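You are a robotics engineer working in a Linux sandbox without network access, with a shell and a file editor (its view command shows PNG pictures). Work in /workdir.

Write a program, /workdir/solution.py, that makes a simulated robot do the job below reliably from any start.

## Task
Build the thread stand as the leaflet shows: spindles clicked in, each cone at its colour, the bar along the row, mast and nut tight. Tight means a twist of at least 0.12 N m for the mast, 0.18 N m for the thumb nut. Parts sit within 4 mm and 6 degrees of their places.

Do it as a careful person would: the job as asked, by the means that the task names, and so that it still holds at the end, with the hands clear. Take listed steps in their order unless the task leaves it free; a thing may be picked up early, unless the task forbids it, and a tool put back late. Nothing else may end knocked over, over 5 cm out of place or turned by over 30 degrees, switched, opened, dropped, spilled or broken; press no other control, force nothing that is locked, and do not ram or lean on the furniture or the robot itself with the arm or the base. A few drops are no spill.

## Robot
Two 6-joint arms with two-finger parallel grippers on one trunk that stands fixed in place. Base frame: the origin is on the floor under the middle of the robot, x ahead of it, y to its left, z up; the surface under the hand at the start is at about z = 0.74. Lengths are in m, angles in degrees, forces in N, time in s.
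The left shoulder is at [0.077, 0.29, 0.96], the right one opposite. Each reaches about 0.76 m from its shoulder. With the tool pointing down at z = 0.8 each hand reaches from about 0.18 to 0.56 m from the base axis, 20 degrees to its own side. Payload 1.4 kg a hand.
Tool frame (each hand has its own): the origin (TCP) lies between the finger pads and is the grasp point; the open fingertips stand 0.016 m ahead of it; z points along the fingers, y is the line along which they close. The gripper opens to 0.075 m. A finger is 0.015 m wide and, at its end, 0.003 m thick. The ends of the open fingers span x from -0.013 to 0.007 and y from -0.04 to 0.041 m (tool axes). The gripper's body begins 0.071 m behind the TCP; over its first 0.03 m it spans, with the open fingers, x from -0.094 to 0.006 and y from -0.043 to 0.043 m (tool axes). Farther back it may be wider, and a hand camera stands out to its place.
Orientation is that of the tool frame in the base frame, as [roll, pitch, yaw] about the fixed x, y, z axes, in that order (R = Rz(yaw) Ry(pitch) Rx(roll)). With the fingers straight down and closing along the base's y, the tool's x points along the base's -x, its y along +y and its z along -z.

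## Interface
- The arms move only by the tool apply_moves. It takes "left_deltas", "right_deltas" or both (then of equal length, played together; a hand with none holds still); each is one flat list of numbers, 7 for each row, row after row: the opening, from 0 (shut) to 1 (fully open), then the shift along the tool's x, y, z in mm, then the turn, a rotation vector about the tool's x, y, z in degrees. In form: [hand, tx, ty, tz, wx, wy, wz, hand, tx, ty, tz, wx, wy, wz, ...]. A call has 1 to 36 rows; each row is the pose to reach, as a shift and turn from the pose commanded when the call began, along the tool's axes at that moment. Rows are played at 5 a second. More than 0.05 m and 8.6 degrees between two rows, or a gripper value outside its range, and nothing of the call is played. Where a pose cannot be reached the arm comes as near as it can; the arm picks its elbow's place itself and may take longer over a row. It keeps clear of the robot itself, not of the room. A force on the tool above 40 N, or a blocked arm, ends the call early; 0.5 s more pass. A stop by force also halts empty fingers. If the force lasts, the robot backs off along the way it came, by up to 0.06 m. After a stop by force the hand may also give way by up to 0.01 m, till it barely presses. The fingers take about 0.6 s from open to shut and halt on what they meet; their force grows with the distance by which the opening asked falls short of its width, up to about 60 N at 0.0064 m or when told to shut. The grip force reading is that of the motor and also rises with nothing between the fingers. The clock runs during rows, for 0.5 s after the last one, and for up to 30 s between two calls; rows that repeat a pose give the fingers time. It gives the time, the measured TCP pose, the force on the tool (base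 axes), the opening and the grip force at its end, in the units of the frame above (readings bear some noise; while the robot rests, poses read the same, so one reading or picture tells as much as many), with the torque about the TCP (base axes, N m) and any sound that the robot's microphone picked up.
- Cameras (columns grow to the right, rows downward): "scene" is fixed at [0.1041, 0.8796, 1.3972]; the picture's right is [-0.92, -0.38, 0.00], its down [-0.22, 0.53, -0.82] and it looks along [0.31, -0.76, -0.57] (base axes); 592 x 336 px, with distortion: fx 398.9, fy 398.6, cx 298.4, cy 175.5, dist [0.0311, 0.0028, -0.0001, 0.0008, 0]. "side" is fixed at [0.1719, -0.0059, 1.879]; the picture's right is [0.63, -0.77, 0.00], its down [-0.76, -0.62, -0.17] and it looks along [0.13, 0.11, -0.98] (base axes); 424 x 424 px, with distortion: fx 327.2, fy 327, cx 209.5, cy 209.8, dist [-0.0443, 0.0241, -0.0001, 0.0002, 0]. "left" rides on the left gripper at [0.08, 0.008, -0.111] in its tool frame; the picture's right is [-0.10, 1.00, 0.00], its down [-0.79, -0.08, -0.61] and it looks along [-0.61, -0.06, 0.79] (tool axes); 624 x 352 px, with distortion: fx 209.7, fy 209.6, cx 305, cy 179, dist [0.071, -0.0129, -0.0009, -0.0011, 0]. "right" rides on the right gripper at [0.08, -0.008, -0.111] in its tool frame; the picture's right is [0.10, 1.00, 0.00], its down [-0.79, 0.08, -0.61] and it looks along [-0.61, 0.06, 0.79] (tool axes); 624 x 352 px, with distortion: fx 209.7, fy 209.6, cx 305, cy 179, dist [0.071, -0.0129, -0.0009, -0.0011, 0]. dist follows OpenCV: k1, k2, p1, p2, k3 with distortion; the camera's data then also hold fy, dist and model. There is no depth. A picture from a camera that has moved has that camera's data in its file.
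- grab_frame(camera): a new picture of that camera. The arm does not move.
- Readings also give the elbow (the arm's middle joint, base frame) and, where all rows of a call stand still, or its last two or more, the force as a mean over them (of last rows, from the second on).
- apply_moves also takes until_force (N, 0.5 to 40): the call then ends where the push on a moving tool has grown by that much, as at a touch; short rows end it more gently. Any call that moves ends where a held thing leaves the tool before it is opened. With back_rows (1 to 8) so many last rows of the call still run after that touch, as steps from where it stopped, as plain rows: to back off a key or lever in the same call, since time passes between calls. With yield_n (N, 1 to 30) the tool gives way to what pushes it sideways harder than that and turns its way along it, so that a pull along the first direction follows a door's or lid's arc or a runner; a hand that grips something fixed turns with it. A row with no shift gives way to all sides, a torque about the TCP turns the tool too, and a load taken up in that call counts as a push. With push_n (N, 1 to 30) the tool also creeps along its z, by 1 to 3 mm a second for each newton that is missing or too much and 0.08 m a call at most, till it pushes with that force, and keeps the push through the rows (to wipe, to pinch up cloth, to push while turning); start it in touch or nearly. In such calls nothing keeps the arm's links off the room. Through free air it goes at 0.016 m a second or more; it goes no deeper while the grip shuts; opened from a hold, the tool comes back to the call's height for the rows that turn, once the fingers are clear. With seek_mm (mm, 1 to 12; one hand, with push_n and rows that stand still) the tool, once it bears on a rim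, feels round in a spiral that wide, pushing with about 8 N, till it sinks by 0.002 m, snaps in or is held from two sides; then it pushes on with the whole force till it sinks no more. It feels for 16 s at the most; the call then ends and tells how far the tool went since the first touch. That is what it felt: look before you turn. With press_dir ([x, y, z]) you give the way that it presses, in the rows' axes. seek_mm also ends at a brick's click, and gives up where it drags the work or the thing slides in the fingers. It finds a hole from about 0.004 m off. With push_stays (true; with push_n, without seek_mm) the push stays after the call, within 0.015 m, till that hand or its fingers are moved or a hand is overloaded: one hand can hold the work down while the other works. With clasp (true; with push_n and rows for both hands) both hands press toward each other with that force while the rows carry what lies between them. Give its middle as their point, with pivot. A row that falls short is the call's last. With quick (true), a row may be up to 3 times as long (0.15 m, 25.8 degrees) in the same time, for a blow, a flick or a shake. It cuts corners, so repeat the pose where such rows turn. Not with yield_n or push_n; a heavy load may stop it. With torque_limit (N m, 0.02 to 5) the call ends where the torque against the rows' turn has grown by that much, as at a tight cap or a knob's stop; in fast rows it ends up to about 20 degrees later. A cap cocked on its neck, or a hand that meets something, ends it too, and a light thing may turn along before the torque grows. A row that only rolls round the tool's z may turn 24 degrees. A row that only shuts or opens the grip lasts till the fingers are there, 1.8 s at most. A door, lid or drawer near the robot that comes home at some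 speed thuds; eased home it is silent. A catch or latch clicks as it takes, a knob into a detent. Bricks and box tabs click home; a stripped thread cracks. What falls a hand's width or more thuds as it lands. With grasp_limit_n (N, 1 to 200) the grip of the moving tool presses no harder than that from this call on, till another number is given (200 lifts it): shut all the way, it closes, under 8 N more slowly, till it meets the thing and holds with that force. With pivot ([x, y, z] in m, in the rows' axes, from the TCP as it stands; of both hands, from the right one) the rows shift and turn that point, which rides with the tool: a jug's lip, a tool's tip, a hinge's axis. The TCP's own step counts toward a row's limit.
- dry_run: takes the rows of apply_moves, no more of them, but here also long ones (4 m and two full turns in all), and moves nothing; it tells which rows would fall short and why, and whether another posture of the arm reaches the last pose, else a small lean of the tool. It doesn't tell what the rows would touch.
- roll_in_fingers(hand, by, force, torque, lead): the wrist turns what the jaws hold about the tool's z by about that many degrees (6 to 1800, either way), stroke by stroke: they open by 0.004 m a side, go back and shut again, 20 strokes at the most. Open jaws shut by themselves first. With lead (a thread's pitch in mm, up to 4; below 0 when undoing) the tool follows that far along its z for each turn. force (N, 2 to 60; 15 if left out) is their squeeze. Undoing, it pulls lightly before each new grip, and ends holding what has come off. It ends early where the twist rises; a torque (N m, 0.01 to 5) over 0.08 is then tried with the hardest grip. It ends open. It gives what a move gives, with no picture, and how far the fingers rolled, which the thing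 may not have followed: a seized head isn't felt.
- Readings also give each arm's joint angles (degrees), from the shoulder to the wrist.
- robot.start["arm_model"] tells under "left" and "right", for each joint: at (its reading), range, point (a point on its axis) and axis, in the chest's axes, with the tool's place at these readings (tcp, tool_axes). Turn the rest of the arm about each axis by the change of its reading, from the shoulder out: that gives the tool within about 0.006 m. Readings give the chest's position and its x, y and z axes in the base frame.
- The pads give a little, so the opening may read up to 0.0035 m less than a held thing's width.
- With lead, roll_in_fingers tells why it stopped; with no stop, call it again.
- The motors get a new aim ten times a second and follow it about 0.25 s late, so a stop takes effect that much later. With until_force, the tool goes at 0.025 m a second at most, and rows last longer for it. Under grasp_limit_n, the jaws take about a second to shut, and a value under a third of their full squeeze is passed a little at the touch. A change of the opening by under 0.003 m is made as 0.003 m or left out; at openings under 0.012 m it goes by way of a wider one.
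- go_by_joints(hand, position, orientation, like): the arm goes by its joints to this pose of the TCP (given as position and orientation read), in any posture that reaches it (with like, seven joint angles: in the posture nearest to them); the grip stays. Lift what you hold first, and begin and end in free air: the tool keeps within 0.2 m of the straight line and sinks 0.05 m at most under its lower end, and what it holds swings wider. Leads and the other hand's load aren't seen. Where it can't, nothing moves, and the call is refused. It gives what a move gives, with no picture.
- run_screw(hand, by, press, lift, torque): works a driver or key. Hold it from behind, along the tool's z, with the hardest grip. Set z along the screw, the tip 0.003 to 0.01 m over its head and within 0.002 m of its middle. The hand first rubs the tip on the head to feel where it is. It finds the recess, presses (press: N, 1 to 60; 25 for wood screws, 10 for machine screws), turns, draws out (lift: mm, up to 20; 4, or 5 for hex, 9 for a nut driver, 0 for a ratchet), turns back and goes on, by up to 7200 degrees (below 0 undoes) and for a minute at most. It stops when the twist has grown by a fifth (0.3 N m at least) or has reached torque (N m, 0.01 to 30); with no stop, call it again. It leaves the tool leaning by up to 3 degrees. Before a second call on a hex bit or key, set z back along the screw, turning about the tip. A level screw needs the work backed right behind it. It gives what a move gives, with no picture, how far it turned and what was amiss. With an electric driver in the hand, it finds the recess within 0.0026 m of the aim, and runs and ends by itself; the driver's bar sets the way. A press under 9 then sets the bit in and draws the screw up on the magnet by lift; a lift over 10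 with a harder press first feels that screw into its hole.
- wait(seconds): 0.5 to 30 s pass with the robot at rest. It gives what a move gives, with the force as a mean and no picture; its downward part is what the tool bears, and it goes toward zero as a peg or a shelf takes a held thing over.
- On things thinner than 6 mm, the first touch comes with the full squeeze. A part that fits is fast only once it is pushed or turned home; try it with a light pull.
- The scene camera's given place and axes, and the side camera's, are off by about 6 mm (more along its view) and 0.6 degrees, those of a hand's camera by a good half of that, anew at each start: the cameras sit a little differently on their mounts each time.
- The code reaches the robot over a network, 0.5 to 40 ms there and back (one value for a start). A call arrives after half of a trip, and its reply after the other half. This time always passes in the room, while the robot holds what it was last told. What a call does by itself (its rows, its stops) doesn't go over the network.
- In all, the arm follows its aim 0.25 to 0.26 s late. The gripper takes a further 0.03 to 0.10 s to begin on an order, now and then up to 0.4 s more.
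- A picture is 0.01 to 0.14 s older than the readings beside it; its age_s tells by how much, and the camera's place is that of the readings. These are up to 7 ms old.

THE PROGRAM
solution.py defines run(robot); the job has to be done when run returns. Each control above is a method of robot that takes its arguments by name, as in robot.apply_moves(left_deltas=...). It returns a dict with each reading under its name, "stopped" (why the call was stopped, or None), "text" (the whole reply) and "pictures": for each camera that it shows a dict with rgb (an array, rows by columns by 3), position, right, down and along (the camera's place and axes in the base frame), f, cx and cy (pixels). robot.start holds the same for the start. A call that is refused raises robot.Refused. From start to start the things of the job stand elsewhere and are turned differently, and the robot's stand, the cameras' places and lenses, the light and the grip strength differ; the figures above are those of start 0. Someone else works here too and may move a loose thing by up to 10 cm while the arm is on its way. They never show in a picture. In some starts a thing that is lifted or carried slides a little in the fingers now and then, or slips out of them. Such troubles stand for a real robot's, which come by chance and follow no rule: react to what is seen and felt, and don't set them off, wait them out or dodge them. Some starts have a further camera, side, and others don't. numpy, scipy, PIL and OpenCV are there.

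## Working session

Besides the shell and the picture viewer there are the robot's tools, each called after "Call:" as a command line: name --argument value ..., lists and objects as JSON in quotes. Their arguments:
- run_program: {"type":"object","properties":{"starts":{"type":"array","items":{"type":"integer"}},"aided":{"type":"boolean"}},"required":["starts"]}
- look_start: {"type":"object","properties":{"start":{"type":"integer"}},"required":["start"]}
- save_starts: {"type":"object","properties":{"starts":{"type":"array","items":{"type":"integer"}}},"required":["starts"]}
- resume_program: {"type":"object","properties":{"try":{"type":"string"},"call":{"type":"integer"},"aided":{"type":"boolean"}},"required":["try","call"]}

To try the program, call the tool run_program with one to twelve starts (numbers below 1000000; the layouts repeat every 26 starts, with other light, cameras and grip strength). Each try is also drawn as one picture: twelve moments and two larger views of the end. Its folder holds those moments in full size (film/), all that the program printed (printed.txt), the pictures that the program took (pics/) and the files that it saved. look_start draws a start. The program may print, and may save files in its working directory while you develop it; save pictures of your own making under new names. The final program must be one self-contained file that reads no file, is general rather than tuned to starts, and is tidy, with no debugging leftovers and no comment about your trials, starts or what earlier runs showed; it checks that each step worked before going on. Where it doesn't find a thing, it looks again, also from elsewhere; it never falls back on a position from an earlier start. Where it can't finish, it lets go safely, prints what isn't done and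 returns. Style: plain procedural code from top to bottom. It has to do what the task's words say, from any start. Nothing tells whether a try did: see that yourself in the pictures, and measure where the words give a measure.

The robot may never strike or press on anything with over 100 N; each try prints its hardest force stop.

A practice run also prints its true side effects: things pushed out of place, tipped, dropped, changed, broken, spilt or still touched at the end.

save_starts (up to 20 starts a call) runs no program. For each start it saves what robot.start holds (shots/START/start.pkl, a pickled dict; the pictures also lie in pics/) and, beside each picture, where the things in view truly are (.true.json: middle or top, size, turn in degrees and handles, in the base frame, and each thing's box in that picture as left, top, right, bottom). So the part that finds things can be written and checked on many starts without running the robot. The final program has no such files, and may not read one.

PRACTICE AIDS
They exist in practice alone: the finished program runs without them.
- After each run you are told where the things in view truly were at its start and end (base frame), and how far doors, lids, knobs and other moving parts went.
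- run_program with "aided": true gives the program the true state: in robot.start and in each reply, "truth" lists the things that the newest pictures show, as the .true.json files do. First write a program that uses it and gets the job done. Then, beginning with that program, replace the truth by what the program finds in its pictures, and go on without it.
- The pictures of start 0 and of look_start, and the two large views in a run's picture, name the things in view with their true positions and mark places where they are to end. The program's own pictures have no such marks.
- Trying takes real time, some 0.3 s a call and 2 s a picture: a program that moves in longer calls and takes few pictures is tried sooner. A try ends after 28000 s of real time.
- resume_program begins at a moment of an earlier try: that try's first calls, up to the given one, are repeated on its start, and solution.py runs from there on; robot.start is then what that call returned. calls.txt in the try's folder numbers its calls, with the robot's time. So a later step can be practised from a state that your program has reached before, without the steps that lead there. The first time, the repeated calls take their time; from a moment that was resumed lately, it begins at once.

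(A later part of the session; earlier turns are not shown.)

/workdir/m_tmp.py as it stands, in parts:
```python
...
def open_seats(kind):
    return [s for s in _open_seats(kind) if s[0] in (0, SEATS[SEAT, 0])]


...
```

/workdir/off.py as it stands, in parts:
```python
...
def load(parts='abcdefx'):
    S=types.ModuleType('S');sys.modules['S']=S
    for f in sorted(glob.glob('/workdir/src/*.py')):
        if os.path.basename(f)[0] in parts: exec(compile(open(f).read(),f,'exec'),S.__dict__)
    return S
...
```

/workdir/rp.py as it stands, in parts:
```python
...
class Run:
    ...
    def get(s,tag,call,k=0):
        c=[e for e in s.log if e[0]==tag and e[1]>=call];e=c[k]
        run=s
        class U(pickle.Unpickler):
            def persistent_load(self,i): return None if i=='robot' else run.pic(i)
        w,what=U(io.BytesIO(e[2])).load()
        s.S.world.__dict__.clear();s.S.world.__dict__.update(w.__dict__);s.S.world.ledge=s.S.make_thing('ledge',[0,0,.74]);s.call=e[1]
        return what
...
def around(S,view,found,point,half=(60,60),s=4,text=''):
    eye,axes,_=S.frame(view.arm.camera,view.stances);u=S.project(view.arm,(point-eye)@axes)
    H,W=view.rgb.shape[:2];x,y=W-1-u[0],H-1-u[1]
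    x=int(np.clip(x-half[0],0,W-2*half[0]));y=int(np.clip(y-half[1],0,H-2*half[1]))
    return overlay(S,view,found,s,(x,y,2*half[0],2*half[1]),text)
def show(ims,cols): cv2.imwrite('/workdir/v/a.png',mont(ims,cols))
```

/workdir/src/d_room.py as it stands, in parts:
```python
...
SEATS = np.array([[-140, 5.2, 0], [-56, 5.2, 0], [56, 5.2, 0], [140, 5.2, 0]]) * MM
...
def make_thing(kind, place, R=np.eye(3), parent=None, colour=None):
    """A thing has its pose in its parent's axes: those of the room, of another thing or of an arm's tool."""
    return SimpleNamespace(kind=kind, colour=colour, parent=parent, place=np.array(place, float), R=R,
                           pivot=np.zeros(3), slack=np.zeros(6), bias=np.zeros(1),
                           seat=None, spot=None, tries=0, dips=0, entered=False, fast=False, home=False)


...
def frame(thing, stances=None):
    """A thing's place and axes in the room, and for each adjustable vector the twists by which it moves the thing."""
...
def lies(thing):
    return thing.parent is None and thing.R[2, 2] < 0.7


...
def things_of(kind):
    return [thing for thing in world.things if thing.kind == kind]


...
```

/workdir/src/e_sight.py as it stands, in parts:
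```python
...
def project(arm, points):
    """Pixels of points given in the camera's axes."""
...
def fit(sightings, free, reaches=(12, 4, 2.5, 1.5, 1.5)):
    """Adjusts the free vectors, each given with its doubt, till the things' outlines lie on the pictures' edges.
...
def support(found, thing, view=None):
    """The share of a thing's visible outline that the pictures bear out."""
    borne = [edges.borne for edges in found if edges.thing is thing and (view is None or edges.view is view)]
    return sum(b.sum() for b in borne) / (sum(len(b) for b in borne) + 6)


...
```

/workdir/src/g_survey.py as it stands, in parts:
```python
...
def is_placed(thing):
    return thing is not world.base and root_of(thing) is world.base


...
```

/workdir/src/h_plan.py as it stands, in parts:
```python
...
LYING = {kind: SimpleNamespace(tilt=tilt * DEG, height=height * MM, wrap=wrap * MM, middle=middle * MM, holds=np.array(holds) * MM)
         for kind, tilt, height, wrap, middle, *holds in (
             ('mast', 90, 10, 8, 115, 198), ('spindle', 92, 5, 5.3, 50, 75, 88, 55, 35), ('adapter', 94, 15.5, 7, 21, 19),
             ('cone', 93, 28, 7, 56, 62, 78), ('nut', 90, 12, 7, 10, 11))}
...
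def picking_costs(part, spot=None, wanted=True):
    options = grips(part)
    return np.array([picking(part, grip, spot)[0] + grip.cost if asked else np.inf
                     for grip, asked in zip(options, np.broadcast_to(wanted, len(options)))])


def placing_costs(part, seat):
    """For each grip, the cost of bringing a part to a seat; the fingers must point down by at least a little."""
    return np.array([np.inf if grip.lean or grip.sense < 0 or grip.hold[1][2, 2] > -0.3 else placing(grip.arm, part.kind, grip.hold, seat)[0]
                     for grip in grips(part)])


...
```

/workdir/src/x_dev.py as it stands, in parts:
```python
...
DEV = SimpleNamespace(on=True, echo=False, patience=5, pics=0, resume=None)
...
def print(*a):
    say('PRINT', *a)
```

```bash
cd /workdir; for s in 0 1 2 3 4 5 6 7 8 9 10 12; do echo == $s; grep -E "DROP|PRINT|FAILED|stencil 0.00|Error" runs/050_start$s/log.txt | grep -v "dev drop" | sed 's/  */ /g; s/\[ /[/g; s/PRINT setback:/!/; s/stencil 0.00//; s/\.[0-9]* / /; s/ [0-9.-]*([LS].*//' | cut -c1-120 | awk '{k=$3$4$5$6$7; if(k!=p)print; p=k}' | head -30; done
```

```text
== 0
 78 232 DROP mast row 15 32 [410.62 -48.12 833.12]
 125 369 pose mast [455.03 47.23 740. ]  lies [466.38 -65.74 749.21] [-0.09 1. -0.01] borne 0.71
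 125 369 ! no mast can be brought to its seat
 168 510 pose mast [453.98 47.92 740. ]  lies [465.54 -65.53 749.33] [-0.09 1. -0.02] borne 0.68
 168 510 ! no mast can be brought to its seat
 207 630 pose mast [453.19 47.47 740. ]  lies [466.14 -65.92 748.57] [-0.1 1. -0.01] borne 0.72
 207 630 ! no mast can be brought to its seat
 207 630 FAILED mast
 244 746 pose mast [455.22 48.13 740. ]  lies [466.33 -65.7 749.28] [-0.09 1. -0.01] borne 0.71
 254 772 DROP spindle row 6 21 [500.4 107.22 835.47]
 301 913 pose mast [454.24 47.04 740. ]  lies [465.58 -66.07 749.29] [-0.09 1. -0. ] borne 0.69
 313 965 pose spindle [515.19 110.64 740. ]  lies [538.53 66.37 744.27] [-0.42 0.91 -0.03] borne 0.83
 356 1076 ! the spindle cannot be brought to its seat in this hold
 358 1079 ! stopped in row 7 (right hand): the held thing left the tool; the commanded pose is now the measured one
 400 1206 pose mast [455.54 50.09 740. ]  lies [466.05 -66.03 749.34] [-0.09 1. -0.01] borne 0.69
 408 1237 pose spindle [238.34 -224.82 740. ]  lies [237.05 -271.14 743.23] [0.02 1. -0.03] borne 0.64
 416 1278 pose adapter [609.85 405.9 740. ]  stands [609.36 404.47 740. ] [0. -0. 1.] borne 0.81
 438 1322 ! the spindle cannot be brought to its seat in this hold
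 438 1322 FAILED spindle
== 1
 72 229 DROP mast row 6 13 [541.39 -283.47 786.8 ]
 108 342 pose mast [586.31 -262.29 740. ]  lies [584.36 -377.49 748.36] [-0.06 1. 0. ] borne 0.22
 118 374 pose mast [285.83 608.97 740. ]  lies [169.89 617.91 747.89] [1. -0.01 0.01] borne 0.24
 128 409 pose mast [450.3 609.15 740. ]  lies [349.1 617.29 748.27] [1. -0.04 0. ] borne 0.36
 128 409 ! no mast is in sight
 166 525 pose mast [653.98 -193.24 740. ]  lies [635.83 -305.17 748.9 ] [0.19 0.98 -0. ] borne 0.70
 166 525 ! no mast can be brought to its seat
 218 690 pose mast [416.69 609.56 740. ]  lies [292.59 620.56 748.98] [1. -0.04 -0.01] borne 0.37
 226 712 pose mast [649.35 -174.62 740. ]  lies [631.07 -304.49 747.41] [0.19 0.98 -0. ] borne 0.73
 226 712 ! no mast can be brought to its seat
 226 712 FAILED mast
 248 767 pose mast [752.62 -162.05 740. ]  lies [755.32 -47.55 749.99] [0.03 -1. 0.01] borne 0.60
 254 812 pose adapter [703.37 -249.73 740. ]  lies [704.85 -219.99 756.74] [-0. -1. -0.07] borne 0.49
 264 841 pose adapter [369.14 -71.8 762. ]  lies [372.78 -53.23 776.74] [-0.16 -0.98 -0.07] borne 0.37
 274 874 pose adapter [383.99 15.34 753. ]  lies [384.84 33.88 768.77] [-0.17 -0.98 -0.07] borne 0.33
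 274 874 ! no spindle can be brought to its seat
 322 1036 pose mast [652.55 -193.65 740. ]  lies [633.83 -304.44 748.43] [0.19 0.98 -0. ] borne 0.67
 335 1064 DROP spindle row 8 16 [545.97 -237.77 804.35]
 374 1179 pose mast [650.65 -194.37 740. ]  lies [632.78 -305.86 747.58] [0.2 0.98 -0. ] borne 0.67
 436 1302 DROP dish row 5 18 [469.54 -292.51 910.05]
 479 1443 pose mast [654.35 -194.73 740. ]  lies [633.24 -305.51 747.44] [0.2 0.98 -0. ] borne 0.63
 487 1487 pose adapter [505.71 316.81 740. ]  stands [505.21 316.25 740. ] [0. -0. 1.] borne 0.68
 547 1613 DROP adapter row 5 19 [536.75 -32.32 777.46]
 590 1746 pose mast [648.3 -189.42 740. ]  lies [633.37 -312.68 747.63] [0.18 0.98 0.01] borne 0.65
 651 1878 DROP cone row 8 36 [391.52 379.21 910.87]
 706 2051 pose mast [662.43 -15.07 740. ]  lies [666.63 100.08 749.42] [0.01 -1. -0.01] borne 0.45
 714 2077 pose mast [648.28 -205.5 740. ]  lies [632.63 -305.34 748.15] [0.2 0.98 -0.01] borne 0.64
 756 2169 PRINT the thread stand is built
== 2
 76 230 DROP mast row 12 32 [485.48 -116.53 873.17]
 118 354 pose mast [652.47 31.9 740. ]  lies [662.9 163.84 751.24] [0. -1. -0.01] borne 0.38
 128 383 pose mast [216.1 668.6 740. ]  lies [108.74 665.56 750.84] [1. 0.08 -0.01] borne 0.18
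 128 383 ! no mast is in sight
 170 510 pose mast [668. 193.8 740. ]  lies [674.06 295.25 748.19] [-0.02 -1. 0. ] borne 0.53
 170 510 ! no mast can be brought to its seat
 202 614 pose mast [707.74 -522.39 740. ]  lies [837.22 -526.13 748.91] [-1. 0. 0.] borne 0.38
 210 640 pose mast [475.14 513.58 740. ]  lies [580.54 495.31 747.56] [-0.98 0.2 0.01] borne 0.31
 220 659 pose mast [561.65 669. 740. ]  lies [441.47 671.39 749.32] [1. 0.05 -0. ] borne 0.21
 220 659 ! no mast is in sight
 220 659 FAILED mast
 259 787 pose mast [681.29 208.74 740. ]  lies [685.55 325.62 747.64] [-0.01 -1. -0. ] borne 0.64
 271 817 DROP spindle row 6 12 [417.72 13. 810.45]
 329 1000 pose mast [602.89 -524.94 740. ]  lies [719.87 -526.63 751.08] [-1. 0.01 -0. ] borne 0.28
 339 1031 pose mast [219.64 657.86 740. ]  stands [210.04 661.87 740. ] [-0. -0. 1.] borne 0.18
 347 1067 pose spindle [625.77 -27.58 740. ]  lies [577.9 -76.17 748.04] [0.7 0.71 -0.03] borne 0.55
 347 1067 ! no spindle can be brought to its seat
 390 1194 pose mast [661.65 76.02 740. ]  lies [670.11 201.39 747.86] [-0.04 -1. 0.01] borne 0.51
 399 1235 pose spindle [492.26 -46.1 740. ]  lies [493.56 3.02 745.88] [-0.03 -1. -0.04] borne 0.81
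 513 1448 DROP dish row 10 17 [417.21 1.19 893.85]
 575 1648 pose mast [507.8 661.78 740. ]  lies [611.99 680.42 746.76] [-1. -0.08 0.01] borne 0.14
 585 1679 pose mast [221.76 666.45 740. ]  lies [94.72 660.89 749.37] [1. 0.08 0. ] borne 0.16
 633 1795 DROP adapter row 10 16 [420.53 7.3 896.09]
 690 1984 pose mast [713.04 -523.59 740. ]  lies [839.17 -529.69 749.86] [-1. -0.01 0. ] borne 0.37
 701 2029 pose adapter [488.16 157.24 740. ]  lies [467.45 158.8 757.14] [0.99 -0.12 -0.12] borne 0.81
 783 2225 DROP cone row 13 32 [584.45 181.15 871.3 ]
 829 2368 pose mast [368.81 27.4 753. ]  lies [369.3 -86.22 759.93] [-0. 1. -0.] borne 0.43
 839 2392 pose mast [583.73 673.14 740. ]  lies [480.7 672.07 749.4 ] [1. 0.01 -0. ] borne 0.32
 884 2490 PRINT the thread stand is built
== 3
 81 252 DROP mast row 6 24 [367.1 -99.14 820.64]
 117 329 ! no mast is in sight
 157 472 pose mast [226.56 616.88 740. ]  lies [328.27 634.14 749.43] [-1. -0.09 0. ] borne 0.17
 165 491 pose mast [717.99 605.63 740. ]  lies [591.46 620.91 748.87] [1. -0.04 0. ] borne 0.35
 165 491 ! no mast is in sight
 203 611 pose mast [563.84 606.67 740. ]  lies [458.6 610.83 750.68] [1. -0.04 0.01] borne 0.24
 203 611 ! no mast is in sight
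 203 611 FAILED mast
 242 721 pose mast [173.74 513.38 740. ]  lies [195.5 621.18 752.69] [-0.28 -0.96 -0.01] borne 0.13
 250 740 pose mast [715.37 617.23 740. ]  lies [590.58 635.19 749.9 ] [0.99 -0.11 -0.01] borne 0.23
 260 766 DROP spindle row 9 21 [325.07 37.06 820.91]
 307 905 pose mast [477.94 612.25 740. ]  lies [375.41 615.17 752.77] [1. -0.02 -0.01] borne 0.29
 315 952 pose spindle [582.01 -82.31 740. ]  lies [524.63 -97.06 749.05] [0.99 0.13 -0.04] borne 0.44
 323 980 pose spindle [574.72 158.47 740. ]  lies [534.58 164.78 746.79] [1. -0.08 -0.03] borne 0.34
 331 1007 pose spindle [388.08 354.24 740. ]  stands [379.39 357.37 740. ] [-0. 0. 1.] borne 0.29
 382 1110 DROP dish row 20 26 [344.46 68.59 887.97]
 448 1340 pose mast [299.67 54.43 753. ]  lies [301.45 158.35 761.81] [-0.01 -1. 0. ] borne 0.38
 456 1384 pose spindle [558.28 -101.51 740. ]  lies [606.16 -92.37 747.83] [-0.99 -0.11 -0.04] borne 0.48
 510 1506 DROP adapter row 6 20 [434.56 110.21 887.15]
 551 1634 pose mast [399.25 353.17 740. ]  lies [340.98 256.75 751.06] [0.48 0.88 -0. ] borne 0.21
 561 1658 pose mast [583.76 612.59 740. ]  stands [577.28 618.14 740. ] [-0. -0. 1.] borne 0.18
 571 1700 pose spindle [615.79 -100.29 740. ]  lies [577.42 -96.76 744.4 ] [1. -0.02 -0.04] borne 0.41
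 579 1725 pose spindle [563.93 -94.15 740. ]  lies [496.23 -115.06 747.5 ] [0.97 0.23 -0.04] borne 0.66
 588 1774 pose adapter [523.84 166. 740. ]  lies [506.64 170.49 753.4 ] [0.96 -0.28 -0.07] borne 0.76
 641 1896 ! the adapter has turned in the fingers
 699 2017 ! the adapter has not taken hold
 721 2048 ! the way is beyond the reach of the left arm
 721 2048 FAILED adapter
== 4
 71 223 DROP mast row 4 13 [582.22 -212.89 779.79]
 287 705 DROP spindle row 6 16 [564.06 -169.08 792.64]
 330 831 pose spindle [539.97 -526.89 740. ]  lies [502. -530.1 746.37] [1. -0.04 -0.03] borne 0.38
 340 861 pose spindle [502.24 -526.91 740. ]  lies [443.67 -533.18 745.8 ] [1. -0.01 -0.03] borne 0.41
 351 899 pose spindle [431.57 129.73 753. ]  lies [437.74 167.89 754.59] [0.06 -1. -0.02] borne 0.53
 351 899 ! no spindle can be brought to its seat
 388 1019 pose spindle [642.35 31.11 740. ]  lies [610.22 28.96 748.74] [1. -0.05 -0.03] borne 0.30
 401 1073 pose spindle [443.48 115.79 753. ]  lies [447.31 163.66 750.5 ] [0.06 -1. 0. ] borne 0.77
 401 1073 ! no spindle can be brought to its seat
 441 1188 pose spindle [619.15 -529.38 740. ]  lies [589.96 -536.2 741.89] [1. -0.02 -0.03] borne 0.34
 451 1217 pose spindle [460.11 -528.47 740. ]  lies [513.55 -533.19 743.95] [-1. 0. -0.02] borne 0.43
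 461 1247 pose spindle [520.5 -528.31 740. ]  lies [472.64 -535.5 745.48] [1. 0.01 -0.03] borne 0.36
 518 1366 DROP dish row 8 26 [570.72 -201.3 912.33]
 561 1502 pose spindle [528.53 402.44 740. ]  stands [523.15 402.2 740. ] [-0. -0. 1.] borne 0.62
 622 1633 DROP adapter row 10 24 [491.69 24.23 912.85]
 668 1773 pose spindle [515.69 671.8 740. ]  lies [576.93 690.14 746.21] [-0.99 -0.16 -0.03] borne 0.21
 680 1818 pose spindle [439.6 116.38 753. ]  lies [448.55 49.75 758.06] [-0.04 1. -0.03] borne 0.56
 750 1965 DROP cone row 12 19 [582.86 362.21 932.75]
 795 2089 pose spindle [586.44 675.34 740. ]  lies [529.08 679.12 746.17] [0.99 0.1 -0.04] borne 0.22
 806 2119 pose spindle [358.24 -10.26 753. ]  lies [352.21 52.93 757.88] [0.06 -1. -0.03] borne 0.57
 850 2226 DROP bar row 8 18 [266.52 89.44 812.24]
 898 2368 pose spindle [619.08 -530.16 740. ]  lies [673.71 -535.51 742.73] [-1. -0.01 -0.03] borne 0.32
 904 2385 pose spindle [704.67 -531.36 740. ]  lies [759.18 -534.54 742.85] [-1. 0. -0.03] borne 0.35
 914 2418 pose spindle [396.42 125.74 753. ]  stands [406. 111.87 753. ] [-0. 0. 1.] borne 0.69
1066 2671 DROP nut row 19 33 [511.05 14.2 1048.11]
1124 2840 pose spindle [668.69 270.73 740. ]  lies [672.32 309.58 746.03] [0. -1. -0.03] borne 0.63
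1124 2840 ! no nut can be brought to its seat
1170 2985 pose spindle [523.69 370.94 740. ]  lies [480.19 389.45 745.57] [0.93 -0.37 -0.04] borne 0.32
1179 3014 pose spindle [525.61 366.79 740. ]  stands [519.59 380.7 740. ] [-0. 0. 1.] borne 0.46
1179 3014 ! no nut can be brought to its seat
== 5
 74 225 DROP mast row 5 31 [658.11 -373.59 912.64]
 120 361 pose mast [461.39 -305.58 740. ]  lies [536.4 -390.5 748.14] [-0.68 0.74 0.01] borne 0.70
 353 818 DROP spindle row 14 24 [366.08 -40.33 879.59]
 404 968 pose spindle [344.82 -163.35 740. ]  lies [343.2 -114.62 746.34] [0.05 -1. -0.03] borne 0.56
 426 1006 ! the spindle cannot be brought to its seat in this hold
 477 1100 FAILED spindle
 533 1241 DROP bar row 10 18 [280.4 27.53 824.61]
 574 1364 pose spindle [317.13 638.53 740. ]  lies [266.91 642.33 742.88] [1. 0.01 -0.03] borne 0.51
 650 1483 ! the bar cannot be lined up
 821 1776 DROP nut row 10 19 [608.11 -271.59 975.44]
 876 1934 pose spindle [275.48 638.29 740. ]  lies [226.54 643.77 741.55] [1. 0.01 -0.03] borne 0.48
 930 2040 ! the nut has not taken hold
1045 2244 ! the nut is not made out in the fingers
1045 2244 FAILED nut
== 6
 78 237 DROP mast row 12 35 [328.62 -168.97 858.8 ]
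 120 358 pose mast [477.51 -87.36 740. ]  lies [421.71 -180.91 750.46] [0.51 0.86 -0.01] borne 0.76
 120 358 ! no mast can be brought to its seat
 161 474 pose mast [478.87 -85.69 740. ]  lies [422.34 -182.16 750.22] [0.51 0.86 -0.01] borne 0.79
 161 474 ! no mast can be brought to its seat
 199 592 pose mast [482.78 -84.54 740. ]  lies [422.34 -182.36 750.23] [0.51 0.86 -0.01] borne 0.76
 199 592 ! no mast can be brought to its seat
 199 592 FAILED mast
 243 730 pose mast [480.69 -85.64 740. ]  lies [422.13 -181.15 750.13] [0.51 0.86 -0.01] borne 0.75
 255 760 DROP spindle row 15 22 [407.49 -24.89 813.07]
 321 982 pose mast [480.34 -83.85 740. ]  lies [421.85 -181.1 749.82] [0.51 0.86 -0.01] borne 0.77
 330 1028 pose spindle [583.9 -138.08 740. ]  lies [576.42 -173.61 746.4 ] [-0.08 1. -0.03] borne 0.68
 330 1028 ! no spindle can be brought to its seat
 374 1158 pose mast [478.99 -85.01 740. ]  lies [421.49 -180.72 749.85] [0.52 0.86 -0.01] borne 0.73
 382 1201 pose spindle [584.51 -153.51 740. ]  lies [578.36 -203.37 746.83] [-0.08 1. -0.03] borne 0.69
 382 1201 ! no spindle can be brought to its seat
 423 1329 pose mast [478.7 -83.44 740. ]  lies [421.47 -180.72 749.75] [0.51 0.86 -0.01] borne 0.72
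 431 1377 pose spindle [449.36 382.53 740. ]  stands [445.52 383.32 740. ] [-0. 0. 1.] borne 0.68
 486 1499 DROP dish row 10 19 [409.19 -35.74 911.67]
 524 1622 pose mast [478.98 -83.49 740. ]  lies [423.72 -182.32 749.09] [0.49 0.87 -0. ] borne 0.66
 532 1664 pose spindle [627.6 135.11 740. ]  lies [570.3 125.63 744.88] [1. -0.03 -0.03] borne 0.32
 536 1680 pose spindle [457.55 -89.24 740. ]  lies [490.46 -87.66 746.94] [-1. 0.03 -0.03] borne 0.46
 547 1714 pose dish [424.4 -55.93 753. ]  stands [420.23 -55.02 753. ] [0. -0. 1.] borne 0.32
 555 1756 pose adapter [564.76 1.24 740. ]  stands [564.76 1.3 740. ] [0. 0. 1.] borne 0.82
 604 1875 DROP adapter row 14 20 [401.28 -22.07 892.11]
 660 2071 pose mast [477.78 -85.28 740. ]  lies [422.64 -181.96 748.77] [0.5 0.87 0. ] borne 0.65
 669 2111 pose spindle [378.43 0.79 753. ]  stands [380.62 -3.21 753. ] [0. 0. 1.] borne 0.44
 681 2148 pose spindle [396.7 -68.64 753. ]  lies [411.97 -103.96 759.2 ] [-0.48 0.88 -0.03] borne 0.30
 692 2181 pose spindle [327.3 68.86 740. ]  lies [382.2 67.18 746.55] [-0.99 0.11 -0.04] borne 0.25
 700 2229 pose adapter [563.75 4.47 740. ]  stands [564.55 0.49 740. ] [0. -0. 1.] borne 0.76
== 7
 78 233 ! stopped in row 13 (right hand): the held thing left the tool; the commanded pose is now the measured one
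 119 356 pose mast [614.9 -128.41 740. ]  lies [562.78 -231.61 744.13] [0.46 0.89 -0. ] borne 0.63
 119 356 ! no mast can be brought to its seat
 159 484 pose mast [615.45 -129.58 740. ]  lies [562.99 -230.84 746.65] [0.47 0.89 -0. ] borne 0.64
 159 484 ! no mast can be brought to its seat
 195 602 pose mast [608.16 -132.66 740. ]  lies [564.76 -227.83 748.06] [0.46 0.89 -0.01] borne 0.72
 195 602 ! no mast can be brought to its seat
 195 602 FAILED mast
 232 717 pose mast [614.11 -129.59 740. ]  lies [562.26 -230.52 742.1 ] [0.47 0.88 0. ] borne 0.56
 243 743 DROP spindle row 4 19 [523.26 94.54 828.74]
 282 872 pose mast [609.64 -130.06 740. ]  lies [562.71 -232.6 748.1 ] [0.45 0.89 -0. ] borne 0.68
 290 918 pose spindle [575.5 127.44 740. ]  lies [567.73 79.09 744.27] [0.26 0.97 -0.03] borne 0.61
 290 918 ! no spindle can be brought to its seat
 326 1041 pose mast [607.5 -129.8 740. ]  lies [563.77 -230.35 746.91] [0.46 0.89 -0. ] borne 0.66
 334 1085 pose spindle [576.06 124.2 740. ]  lies [563.3 71.58 746.07] [0.25 0.97 -0.03] borne 0.61
 334 1085 ! no spindle can be brought to its seat
 377 1225 pose mast [650.54 70.66 740. ]  lies [660.52 190.52 748.26] [0.03 -1. -0. ] borne 0.63
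 385 1270 pose spindle [595.66 -163.85 740. ]  lies [618.36 -127.96 746.98] [-0.48 -0.88 -0.04] borne 0.56
 402 1305 ! the fingers did not close on the spindle
 402 1305 FAILED spindle
== 8
 77 233 DROP mast row 6 26 [267.47 -279.43 801.99]
 112 339 pose mast [530.34 -194.88 740. ]  lies [505.94 -300.89 748.53] [0.2 0.98 0. ] borne 0.42
 120 357 pose mast [693.28 569.31 740. ]  lies [586.07 577.99 747.93] [1. -0.01 -0. ] borne 0.41
 120 357 ! no mast is in sight
 161 476 pose mast [704.99 568.17 740. ]  lies [818.23 572.21 748.11] [-1. 0.01 -0. ] borne 0.38
 172 515 pose mast [360.8 15.97 753. ]  lies [373.9 116.87 761.01] [-0.08 -1. 0. ] borne 0.12
 172 515 ! no mast is in sight
 208 619 pose mast [705.06 569.37 740. ]  lies [573.76 577.96 749.48] [1. -0.01 0. ] borne 0.36
 218 646 pose mast [592.26 571.99 740. ]  lies [719.82 574.76 751.27] [-1. 0. -0.] borne 0.37
 226 665 pose mast [699.49 -620.17 740. ]  lies [804.6 -622.93 748.38] [-1. 0. 0.] borne 0.40
 226 665 ! no mast is in sight
 226 665 FAILED mast
 258 768 pose mast [638.18 576.51 740. ]  lies [752.03 577.83 750.95] [-1. 0.01 -0. ] borne 0.36
 262 784 pose mast [529.85 -197.03 740. ]  lies [509.21 -302.58 749.65] [0.13 0.99 -0. ] borne 0.35
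 272 821 pose mast [472.53 582.52 740. ]  lies [579.52 581.72 751.06] [-1. 0.02 0. ] borne 0.31
 285 853 DROP spindle row 15 21 [364.91 16.3 807.26]
 342 1038 pose mast [717.63 570.69 740. ]  lies [822.32 578.61 747.65] [-1. 0.01 0.01] borne 0.38
 354 1075 pose mast [314.6 50.01 740. ]  lies [238.68 134.37 748.97] [0.66 -0.75 0.01] borne 0.21
 365 1125 pose spindle [355.36 0.52 753. ]  lies [381.23 -34.52 757.87] [-0.57 0.82 -0.04] borne 0.63
 365 1125 ! no spindle can be brought to its seat
 404 1244 pose mast [223.82 -621.69 740. ]  lies [327.35 -632.46 745.91] [-1. 0.03 0.01] borne 0.27
 414 1293 pose spindle [406.28 582.47 740. ]  lies [346.51 586.05 746.55] [1. 0. -0.03] borne 0.48
 425 1340 ! the fingers did not close on the spindle
 465 1459 pose mast [218.54 575.31 740. ]  lies [336.85 583.51 745.81] [-1. -0.02 0.01] borne 0.32
 477 1496 pose mast [313.62 46.56 740. ]  lies [235.74 133.92 748.29] [0.67 -0.74 0. ] borne 0.20
 485 1516 pose mast [709.09 575.7 740. ]  lies [596.9 585.17 750.82] [1. 0. -0.01] borne 0.36
 496 1572 pose spindle [353.19 5.15 753. ]  lies [381.42 -34.37 759.26] [-0.57 0.82 -0.04] borne 0.71
 553 1707 ! the spindle has not taken hold
 553 1707 FAILED spindle
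== 9
 74 233 DROP mast row 5 29 [544.11 -209.81 895.44]
 116 357 pose mast [428.13 -279.55 740. ]  lies [523.41 -221.22 747.53] [-0.86 -0.51 0.01] borne 0.59
 306 792 DROP spindle row 6 16 [560.48 -156.48 794.5 ]
 399 994 DROP dish row 4 24 [480.42 -362.84 842.1 ]
 507 1218 DROP adapter row 15 21 [479.29 0.3 1065.26]
 544 1327 pose adapter [515.26 -92.63 740. ]  lies [519.58 -114.4 754.31] [-0.05 1. -0.06] borne 0.70
 544 1327 ! no adapter can be brought to its seat
 581 1450 pose adapter [516.18 -95.25 740. ]  lies [517.94 -114.8 754.78] [-0.02 1. -0.07] borne 0.75
 581 1450 ! no adapter can be brought to its seat
 619 1570 pose adapter [515.2 -95.88 740. ]  lies [517.43 -115.21 754.57] [-0.02 1. -0.07] borne 0.68
 619 1570 ! no adapter can be brought to its seat
 619 1570 FAILED adapter
 665 1700 DROP bar row 5 21 [317.05 58.81 942.96]
 707 1828 pose adapter [515.8 -94.76 740. ]  lies [517.85 -115.61 754.81] [-0.01 1. -0.08] borne 0.74
 764 1946 DROP nut row 12 20 [571.01 -235.3 1054.89]
 837 2165 pose spindle [563.12 -108.63 740. ]  stands [563.74 -107.19 740. ] [0. 0. 1.] borne 0.59
 843 2188 pose spindle [535.66 -29.74 740. ]  lies [536.27 18.74 747.71] [-0.02 -1. -0.03] borne 0.58
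 853 2217 pose spindle [357.86 127.09 753. ]  lies [356.54 80.35 758.75] [0.01 1. -0.04] borne 0.57
 887 2302 ! the nut is not where it was
 944 2480 pose adapter [510.69 -95.51 740. ]  lies [512.73 -118.29 755.81] [-0.03 1. -0.07] borne 0.56
1010 2613 ! the nut has not taken hold
1050 2682 ! the nut has turned in the fingers
1050 2682 FAILED nut
== 10
 74 229 DROP mast row 5 20 [649.46 -418.73 864.32]
 115 347 pose mast [655.82 -26.97 740. ]  lies [663.87 -145.7 749.89] [-0.03 1. 0. ] borne 0.45
 123 366 pose mast [691.02 570.3 740. ]  lies [797.47 583.76 748.24] [-1. -0.03 0.01] borne 0.32
 123 366 ! no mast is in sight
 163 487 pose mast [533.64 -342.89 740. ]  lies [617.87 -395.45 745.84] [-0.86 0.51 0.01] borne 0.44
 173 512 pose mast [557.1 -619.18 740. ]  lies [443.36 -625.58 750. ] [1. 0.02 -0. ] borne 0.36
 173 512 ! no mast is in sight
 213 635 pose mast [222.82 579.77 740. ]  lies [349.52 590.93 748.15] [-1. -0.06 -0. ] borne 0.22
 213 635 ! no mast is in sight
 213 635 FAILED mast
 256 764 pose mast [524.27 -339.12 740. ]  lies [424.95 -277.15 747.15] [0.85 -0.53 0. ] borne 0.38
 266 789 pose mast [654.85 -43.28 740. ]  lies [656.66 -157.59 751.34] [0. 1. -0.] borne 0.39
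 276 816 DROP spindle row 8 18 [428.64 -77.09 812.44]
 317 948 pose mast [409.53 574.3 740. ]  lies [516.46 574.78 750.42] [-1. 0.04 -0.04] borne 0.32
 325 968 pose mast [692.03 577.71 740. ]  lies [563.88 587.83 750.76] [1. -0.02 -0. ] borne 0.32
 335 1016 pose spindle [505.49 -327.65 740. ]  lies [559.94 -359.6 748.04] [-0.87 0.49 -0.04] borne 0.59
 344 1062 ! the fingers did not close on the spindle
 388 1190 pose mast [534.08 -339.83 740. ]  lies [421.56 -280.48 748.13] [0.87 -0.49 -0.02] borne 0.44
 398 1221 pose mast [241.82 576.68 740. ]  lies [367.53 593.05 749.58] [-1. -0.08 0.01] borne 0.19
 408 1267 pose spindle [494.24 -322.93 740. ]  lies [449.85 -298.45 747.76] [0.88 -0.47 -0.03] borne 0.68
 416 1311 ! the fingers did not close on the spindle
 460 1445 pose mast [698.9 575.78 740. ]  lies [801.75 578.41 749.83] [-1. 0. -0.01] borne 0.36
 468 1468 pose mast [659.83 -149.39 740. ]  lies [665.37 -280.04 751.69] [-0.01 1. -0.01] borne 0.45
 478 1516 pose spindle [500.73 -322.25 740. ]  lies [442.58 -293.65 747.53] [0.86 -0.51 -0.04] borne 0.70
 496 1573 ! the fingers did not close on the spindle
 496 1573 FAILED spindle
== 12
 74 229 DROP mast row 9 28 [256.05 -284.7 806.38]
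 123 372 pose mast [378.4 -175.04 753. ]  lies [296.72 -253.96 759.88] [0.72 0.7 0.01] borne 0.66
 123 372 ! no mast can be brought to its seat
 165 502 pose mast [378.7 -174.58 753. ]  lies [296.44 -254.6 758.6 ] [0.72 0.7 0.02] borne 0.72
 340 885 DROP spindle row 14 24 [393.24 -125.33 828.41]
 383 1012 pose spindle [437.03 -78.42 740. ]  lies [455.08 -118.88 744.09] [-0.38 0.92 -0.04] borne 0.81
 432 1141 ! the spindle cannot be brought to its seat in this hold
 640 1440 ! the spindle has not taken hold
 640 1440 FAILED spindle
 745 1651 ! the spindle has not taken hold
 749 1659 ! the spindle cannot be brought to its seat in this hold
 786 1762 DROP bar row 16 22 [430.61 183.59 928.78]
 830 1898 pose spindle [336.36 225.81 740. ]  lies [363.19 269.52 746.22] [-0.52 -0.85 -0.03] borne 0.57
 830 1898 ! no bar can be brought to its seat
 830 1898 FAILED bar
```

```bash
cd /workdir; export OMP_NUM_THREADS=1 OPENBLAS_NUM_THREADS=1; cat src/b_kin.py; cat > w14.py <<'E'
from rp import *
import time
S=load('abcdefghijx');S.DEV.on=False
ims=[]
for n,c in eval(sys.argv[1]):
    R=Run('050_start%d'%n,S);kind,=R.get('plan',c)
    parts=[p for p in S.things_of(kind) if not S.is_placed(p)];p=([x for x in parts if S.lies(x)] or parts)[0]
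    t=time.time();tk=S.picking_costs(p);br=S.placing_costs(p,S.open_seats(kind)[0] if kind not in('spindle','adapter') else S.SEATS[1])
    print(n,R.call,kind,(p.place*1000).round(),p.R[:,2].round(2),'take',np.isfinite(tk).sum(),'%.1f'%tk.min(),'bring',np.isfinite(br).sum(),'both %.1f'%(tk+br).min(),'%.1fs'%(time.time()-t))
    k=[i for i,e in enumerate([e for e in R.log if e[0]=='fit' and e[1]>=c]) if e[1]==c][-1]
    pt=p.place+p.R[:,2]*(S.LYING[kind].middle if kind in S.LYING else 0)
    q=S.make_thing(kind,p.place,p.R,colour=p.colour)
    sightings,free,reaches=R.get('fit',c,k)
    vs=[v for v,_ in sightings]
    found=S.fit([(v,[q]) for v in vs],[(q.slack,1e-6)]+[(v.stances[v.arm.name].play,3*S.PLAY+.2*S.DEG) for v in vs],(4,2,1.5))
    ims+=[around(S,v,found,pt,(130,90),2,'%d %s %.2f'%(n,kind,S.support(found,q,v))) for v in vs[:1]]
show(ims,3)
E
python3 w14.py "[(0,125),(1,166),(6,120),(7,119),(12,123),(4,401),(6,330),(7,290),(8,365),(9,544),(4,1124),(12,830)]"
```

```text
# ---------------------------------------------------------------- kinematics

JOINTS = [0, 1, 3, 4, 5, 6]
FLEX = np.array([0, 0.11, 0.11, 0.55, 0.8, 0]) * DEG
LINK_MASS = [1.2, 1.0, 0.4, 0.4, 0.7]


def unit(v):
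    return v / (np.linalg.norm(v, axis=-1, keepdims=True) + 1e-12)


def apply(R, v):
    return np.einsum('...ij,...j->...i', R, v)


def above(rises):
    return np.multiply.outer(rises, UP)


def turn(vector):
    return Rotation.from_rotvec(vector).as_matrix()


def turn_between(R, target):
    return Rotation.from_matrix(target @ np.swapaxes(R, -1, -2)).as_rotvec()


def facing(yaw, pitch):
    """Tool axes with the jaws level, heading along yaw, the fingers raised from straight down by pitch."""
    yaw, pitch = np.broadcast_arrays(yaw, pitch)
    cy, sy, cp, sp = np.cos(yaw), np.sin(yaw), np.cos(pitch), np.sin(pitch)
    return np.stack([np.stack([-cy * cp, -sy * cp, -sp], -1), np.stack([-sy, cy, 0 * cy], -1),
                     np.stack([cy * sp, sy * sp, -cp], -1)], -1)


def chain(arm, q):
    """Tool place and axes, and each joint's axis and point, for one or many sets of joint angles."""
    q = np.asarray(q)
    R = np.broadcast_to(np.eye(3), q.shape[:-1] + (3, 3))
    t = np.zeros(q.shape[:-1] + (3,))
    sine, versine = np.sin(q - arm.at)[..., None, None], 1 - np.cos(q - arm.at)[..., None, None]
    axes, points = [], []
    for j in range(6):
        axes.append(R @ arm.axis[j])
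        points.append(R @ arm.point[j] + t)
        R = R @ (np.eye(3) + sine[..., j, :, :] * arm.skew[j] + versine[..., j, :, :] * arm.skew2[j])
        t = points[j] - R @ arm.point[j]
    return R @ arm.tcp + t, R @ arm.tool, np.stack(axes, -2), np.stack(points, -2)


def jacobian(place, axes, points):
    return np.swapaxes(np.concatenate([np.cross(axes, place[..., None, :] - points), axes], -1), -1, -2)


def sag(arm, q):
    """How far the joints bend beyond their readings under the arm's own weight."""
    p, R, axes, points = chain(arm, q)
    middles = [(points[..., 1, :] + points[..., 2, :]) / 2, (points[..., 2, :] + points[..., 3, :]) / 2,
               points[..., 4, :], points[..., 5, :], p + R @ [-0.04, 0, -0.1]]
    torque = np.zeros(np.shape(q))
    for k, (middle, mass) in enumerate(zip(middles, LINK_MASS)):
        lever = np.cross(middle[..., None, :] - points, -9.81 * mass * UP)
        torque[..., :k + 2] += (axes * lever).sum(-1)[..., :k + 2]
    return FLEX * torque


def tool_pose(arm, q=None):
    """Where the tool truly is at these joint readings, by the calibrated model."""
    q = arm.q if q is None else q
    p, R, _, _ = chain(arm, q + arm.zero + sag(arm, q))
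    return p + arm.shift, R


def solve(arm, place, R, seed=None):
    """Joint readings that truly put the tool at one or many poses, and which of them are within reach."""
    shape = np.broadcast_shapes(np.shape(place)[:-1], np.shape(R)[:-2])
    place = np.broadcast_to(place - arm.shift, shape + (3,)).reshape(-1, 3)
    R = np.broadcast_to(R, shape + (3, 3)).reshape(-1, 3, 3)
    if seed is None:
        wrist = place - 0.15 * R[:, :, 2] - arm.point[0]
        seed = np.tile(np.array([0, 30, 85, 45, 90, 0]) * DEG, (len(place), 1))
        seed[:, 0] = np.arctan2(wrist[:, 1], wrist[:, 0]) * np.sign(arm.axis[0, 2])
    else:
        seed = np.broadcast_to(seed + arm.zero, shape + (6,)).reshape(-1, 6)
    q = seed.copy()
    weight = np.array([1, 1, 1, 0.2, 0.2, 0.2])
    miss = np.ones(len(q))
    busy = np.arange(len(q))
    for _ in range(22):
        p, axes_now, axes, points = chain(arm, q[busy])
        error = np.concatenate([place[busy] - p, turn_between(axes_now, R[busy])], -1) * weight
        miss[busy] = np.linalg.norm(error, axis=1)
        going = miss[busy] > 2e-5
        if not going.any():
            break
        J = (jacobian(p, axes, points) * weight[:, None])[going]
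        Jt = np.swapaxes(J, 1, 2)
        step = np.linalg.solve(Jt @ J + 5e-5 * np.eye(6), Jt @ error[going][..., None])[..., 0]
        busy = busy[going]
        q[busy] += step * np.minimum(1, 0.5 / np.abs(step).max(1, keepdims=True))
        q[busy] = np.clip(q[busy], arm.low - 0.1, arm.high + 0.1)
    q = q - arm.zero
    q = q - sag(arm, q - sag(arm, q))
    ok = (miss < 2e-4) & (q > arm.low).all(1) & (q < arm.high).all(1)
    return q.reshape(shape + (6,)), ok.reshape(shape)


def make_arm(name):
    start = world.robot.start
    model = start['arm_model'][name]
    chest = np.array(start['chest position'])
    axis = unit(np.array(model['axis'], float)[JOINTS])
    skew = np.array([np.cross(np.eye(3), a) for a in axis])
    limits = np.array(model['range'])[JOINTS] * DEG
    left, _, right = np.linalg.svd(np.array(model['tool_axes']).T)
    arm = SimpleNamespace(
        name=name, at=np.array(model['at'])[JOINTS] * DEG, axis=axis, skew=skew, skew2=skew @ skew,
        point=np.array(model['point'])[JOINTS] + chest, tcp=np.array(model['tcp']) + chest, tool=left @ right,
        low=limits[:, 0] + 5 * DEG, high=limits[:, 1] - 5 * DEG, zero=np.zeros(6), shift=np.zeros(3),
        lag=np.zeros((2, 6)), knack=np.zeros((2, 6)), opening=WIDEST, load=None, stance=None)
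    arm.high[2] = min(arm.high[2], 170 * DEG)
    take_readings(arm, start)
    arm.aim = arm.q.copy()
    return arm


def take_readings(arm, reply):
    """Keeps the arm's readings; the joint angles are sharpened with the finer reading of the pose."""
    read = np.array(reply[arm.name + '_joint angles'])[JOINTS] * DEG
    R_read = Rotation.from_euler('xyz', reply[arm.name + '_orientation'], degrees=True).as_matrix()
    p, R, axes, points = chain(arm, read)
    J = jacobian(p, axes, points)
    weight = np.array([10, 10, 10, 1, 1, 1.0])
    error = np.r_[reply[arm.name + '_position'] - p, turn_between(R, R_read)]
    arm.q = read + np.linalg.lstsq(np.vstack([J * weight[:, None], np.eye(6)]),
                                   np.r_[error * weight, np.zeros(6)], rcond=None)[0]
    arm.wrench = np.r_[reply[arm.name + '_wrist_force'], reply[arm.name + '_moment']]
    arm.width = reply[arm.name + '_width']
    if arm.stance is None or np.abs(arm.q - arm.stance.q).max() > 0.03 * DEG or arm.width != arm.stance.width:
        arm.stance = SimpleNamespace(arm=arm, q=arm.q, width=arm.width, play=np.zeros(6))
0 125 mast [466. -66. 749.] [-0.09  1.   -0.01] take 0 inf bring 10 both inf 0.7s
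1 166 mast [ 636. -305.  749.] [ 0.19  0.98 -0.  ] take 0 inf bring 10 both inf 0.7s
6 120 mast [ 422. -181.  750.] [ 0.51  0.86 -0.01] take 0 inf bring 10 both inf 0.7s
7 119 mast [ 563. -232.  744.] [ 0.46  0.89 -0.  ] take 0 inf bring 10 both inf 0.7s
12 123 mast [ 297. -254.  760.] [0.72 0.7  0.01] take 0 inf bring 10 both inf 0.7s
4 401 spindle [447. 164. 751.] [ 0.06 -1.    0.  ] take 0 inf bring 34 both inf 2.3s
6 330 spindle [ 576. -174.  746.] [-0.08  1.   -0.03] take 0 inf bring 37 both inf 2.3s
7 290 spindle [568.  79. 744.] [ 0.26  0.97 -0.03] take 0 inf bring 38 both inf 2.3s
8 365 spindle [381. -35. 758.] [-0.57  0.82 -0.04] take 0 inf bring 38 both inf 2.2s
9 544 adapter [ 520. -114.  754.] [-0.05  1.   -0.06] take 0 inf bring 9 both inf 0.7s
4 1124 nut [596.   1. 740.] [ 0. -0.  1.] take 0 inf bring 15 both inf 1.9s
12 830 bar [475. 296. 740.] [0. 0. 1.] take 0 inf bring 11 both inf 1.0s
```

View /workdir/v/a.png

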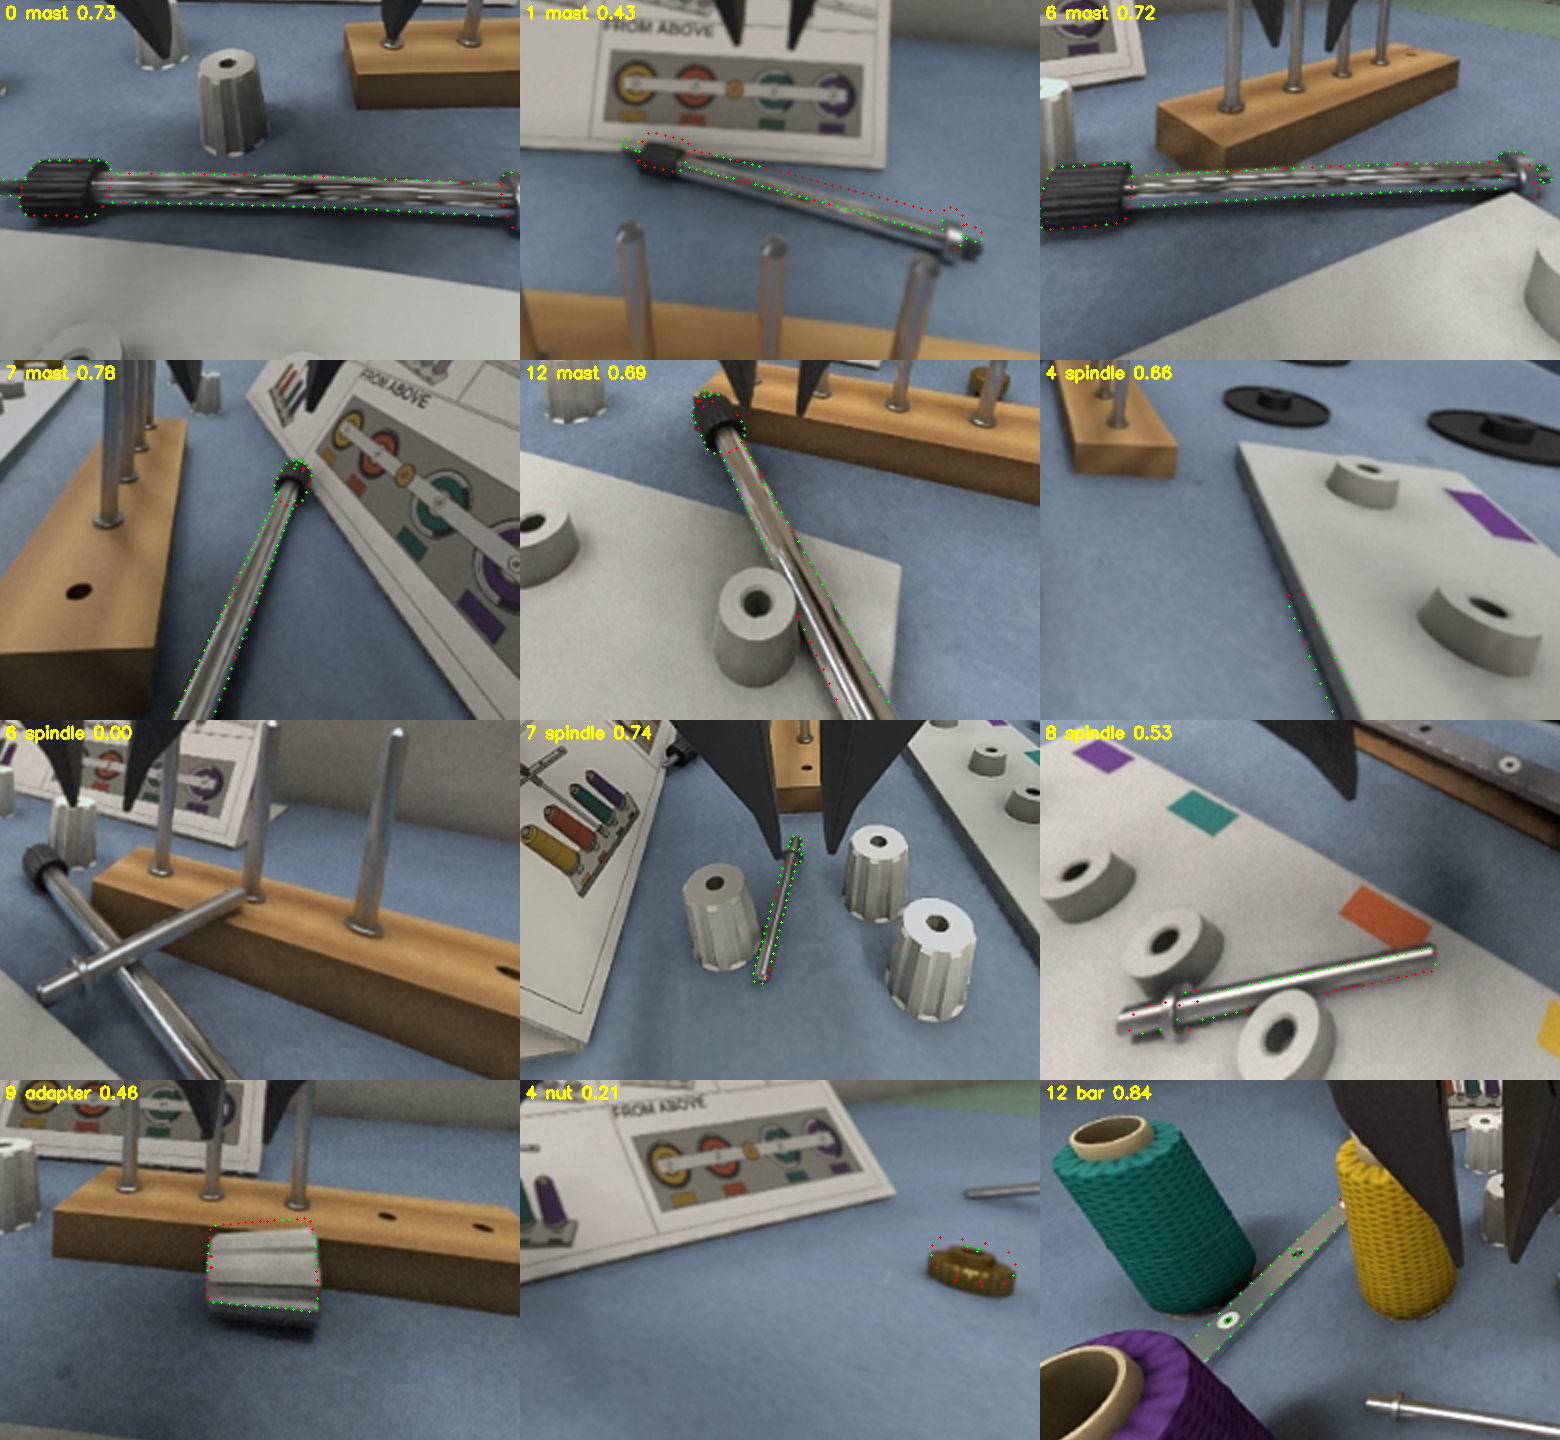

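```bash
cd /workdir; export OMP_NUM_THREADS=1 OPENBLAS_NUM_THREADS=1; ls runs/050_start2/film | tail -4; cat > w15.py <<'E'
from rp import *
S=load('abcdefghijx');S.DEV.on=False
ims=[]
for n,c,pt in eval(sys.argv[1]):
    R=Run('050_start%d'%n,S);views,=R.get('seek',c);pt=np.array([*pt,750])/1000
    def inside(v):
        eye,axes,_=S.frame(v.arm.camera,v.stances);u=S.project(v.arm,(pt-eye)@axes);return 110<u[0]<514 and 70<u[1]<230
    vs=sorted([v for v in views if inside(v)],key=lambda v:np.linalg.norm(S.frame(v.arm.camera,v.stances)[0]-pt))
    ims+=[around(S,v,[],pt,(130,90),2,'%d %d'%(n,R.call)) for v in vs[:1]]
show(ims,3)
E
python3 w15.py "[(2,100,(520,-100)),(3,100,(420,-100)),(8,100,(530,-195)),(10,100,(520,-330)),(4,310,(560,-150)),(3,290,(330,40)),(2,540,(421,-130)),(3,420,(424,16)),(6,510,(427,-53)),(6,640,(338,83)),(5,850,(560,-270)),(9,800,(560,-230))]"
```

```text
08_1465s.png
09_1816s.png
10_2124s.png
11_2490s.png
```

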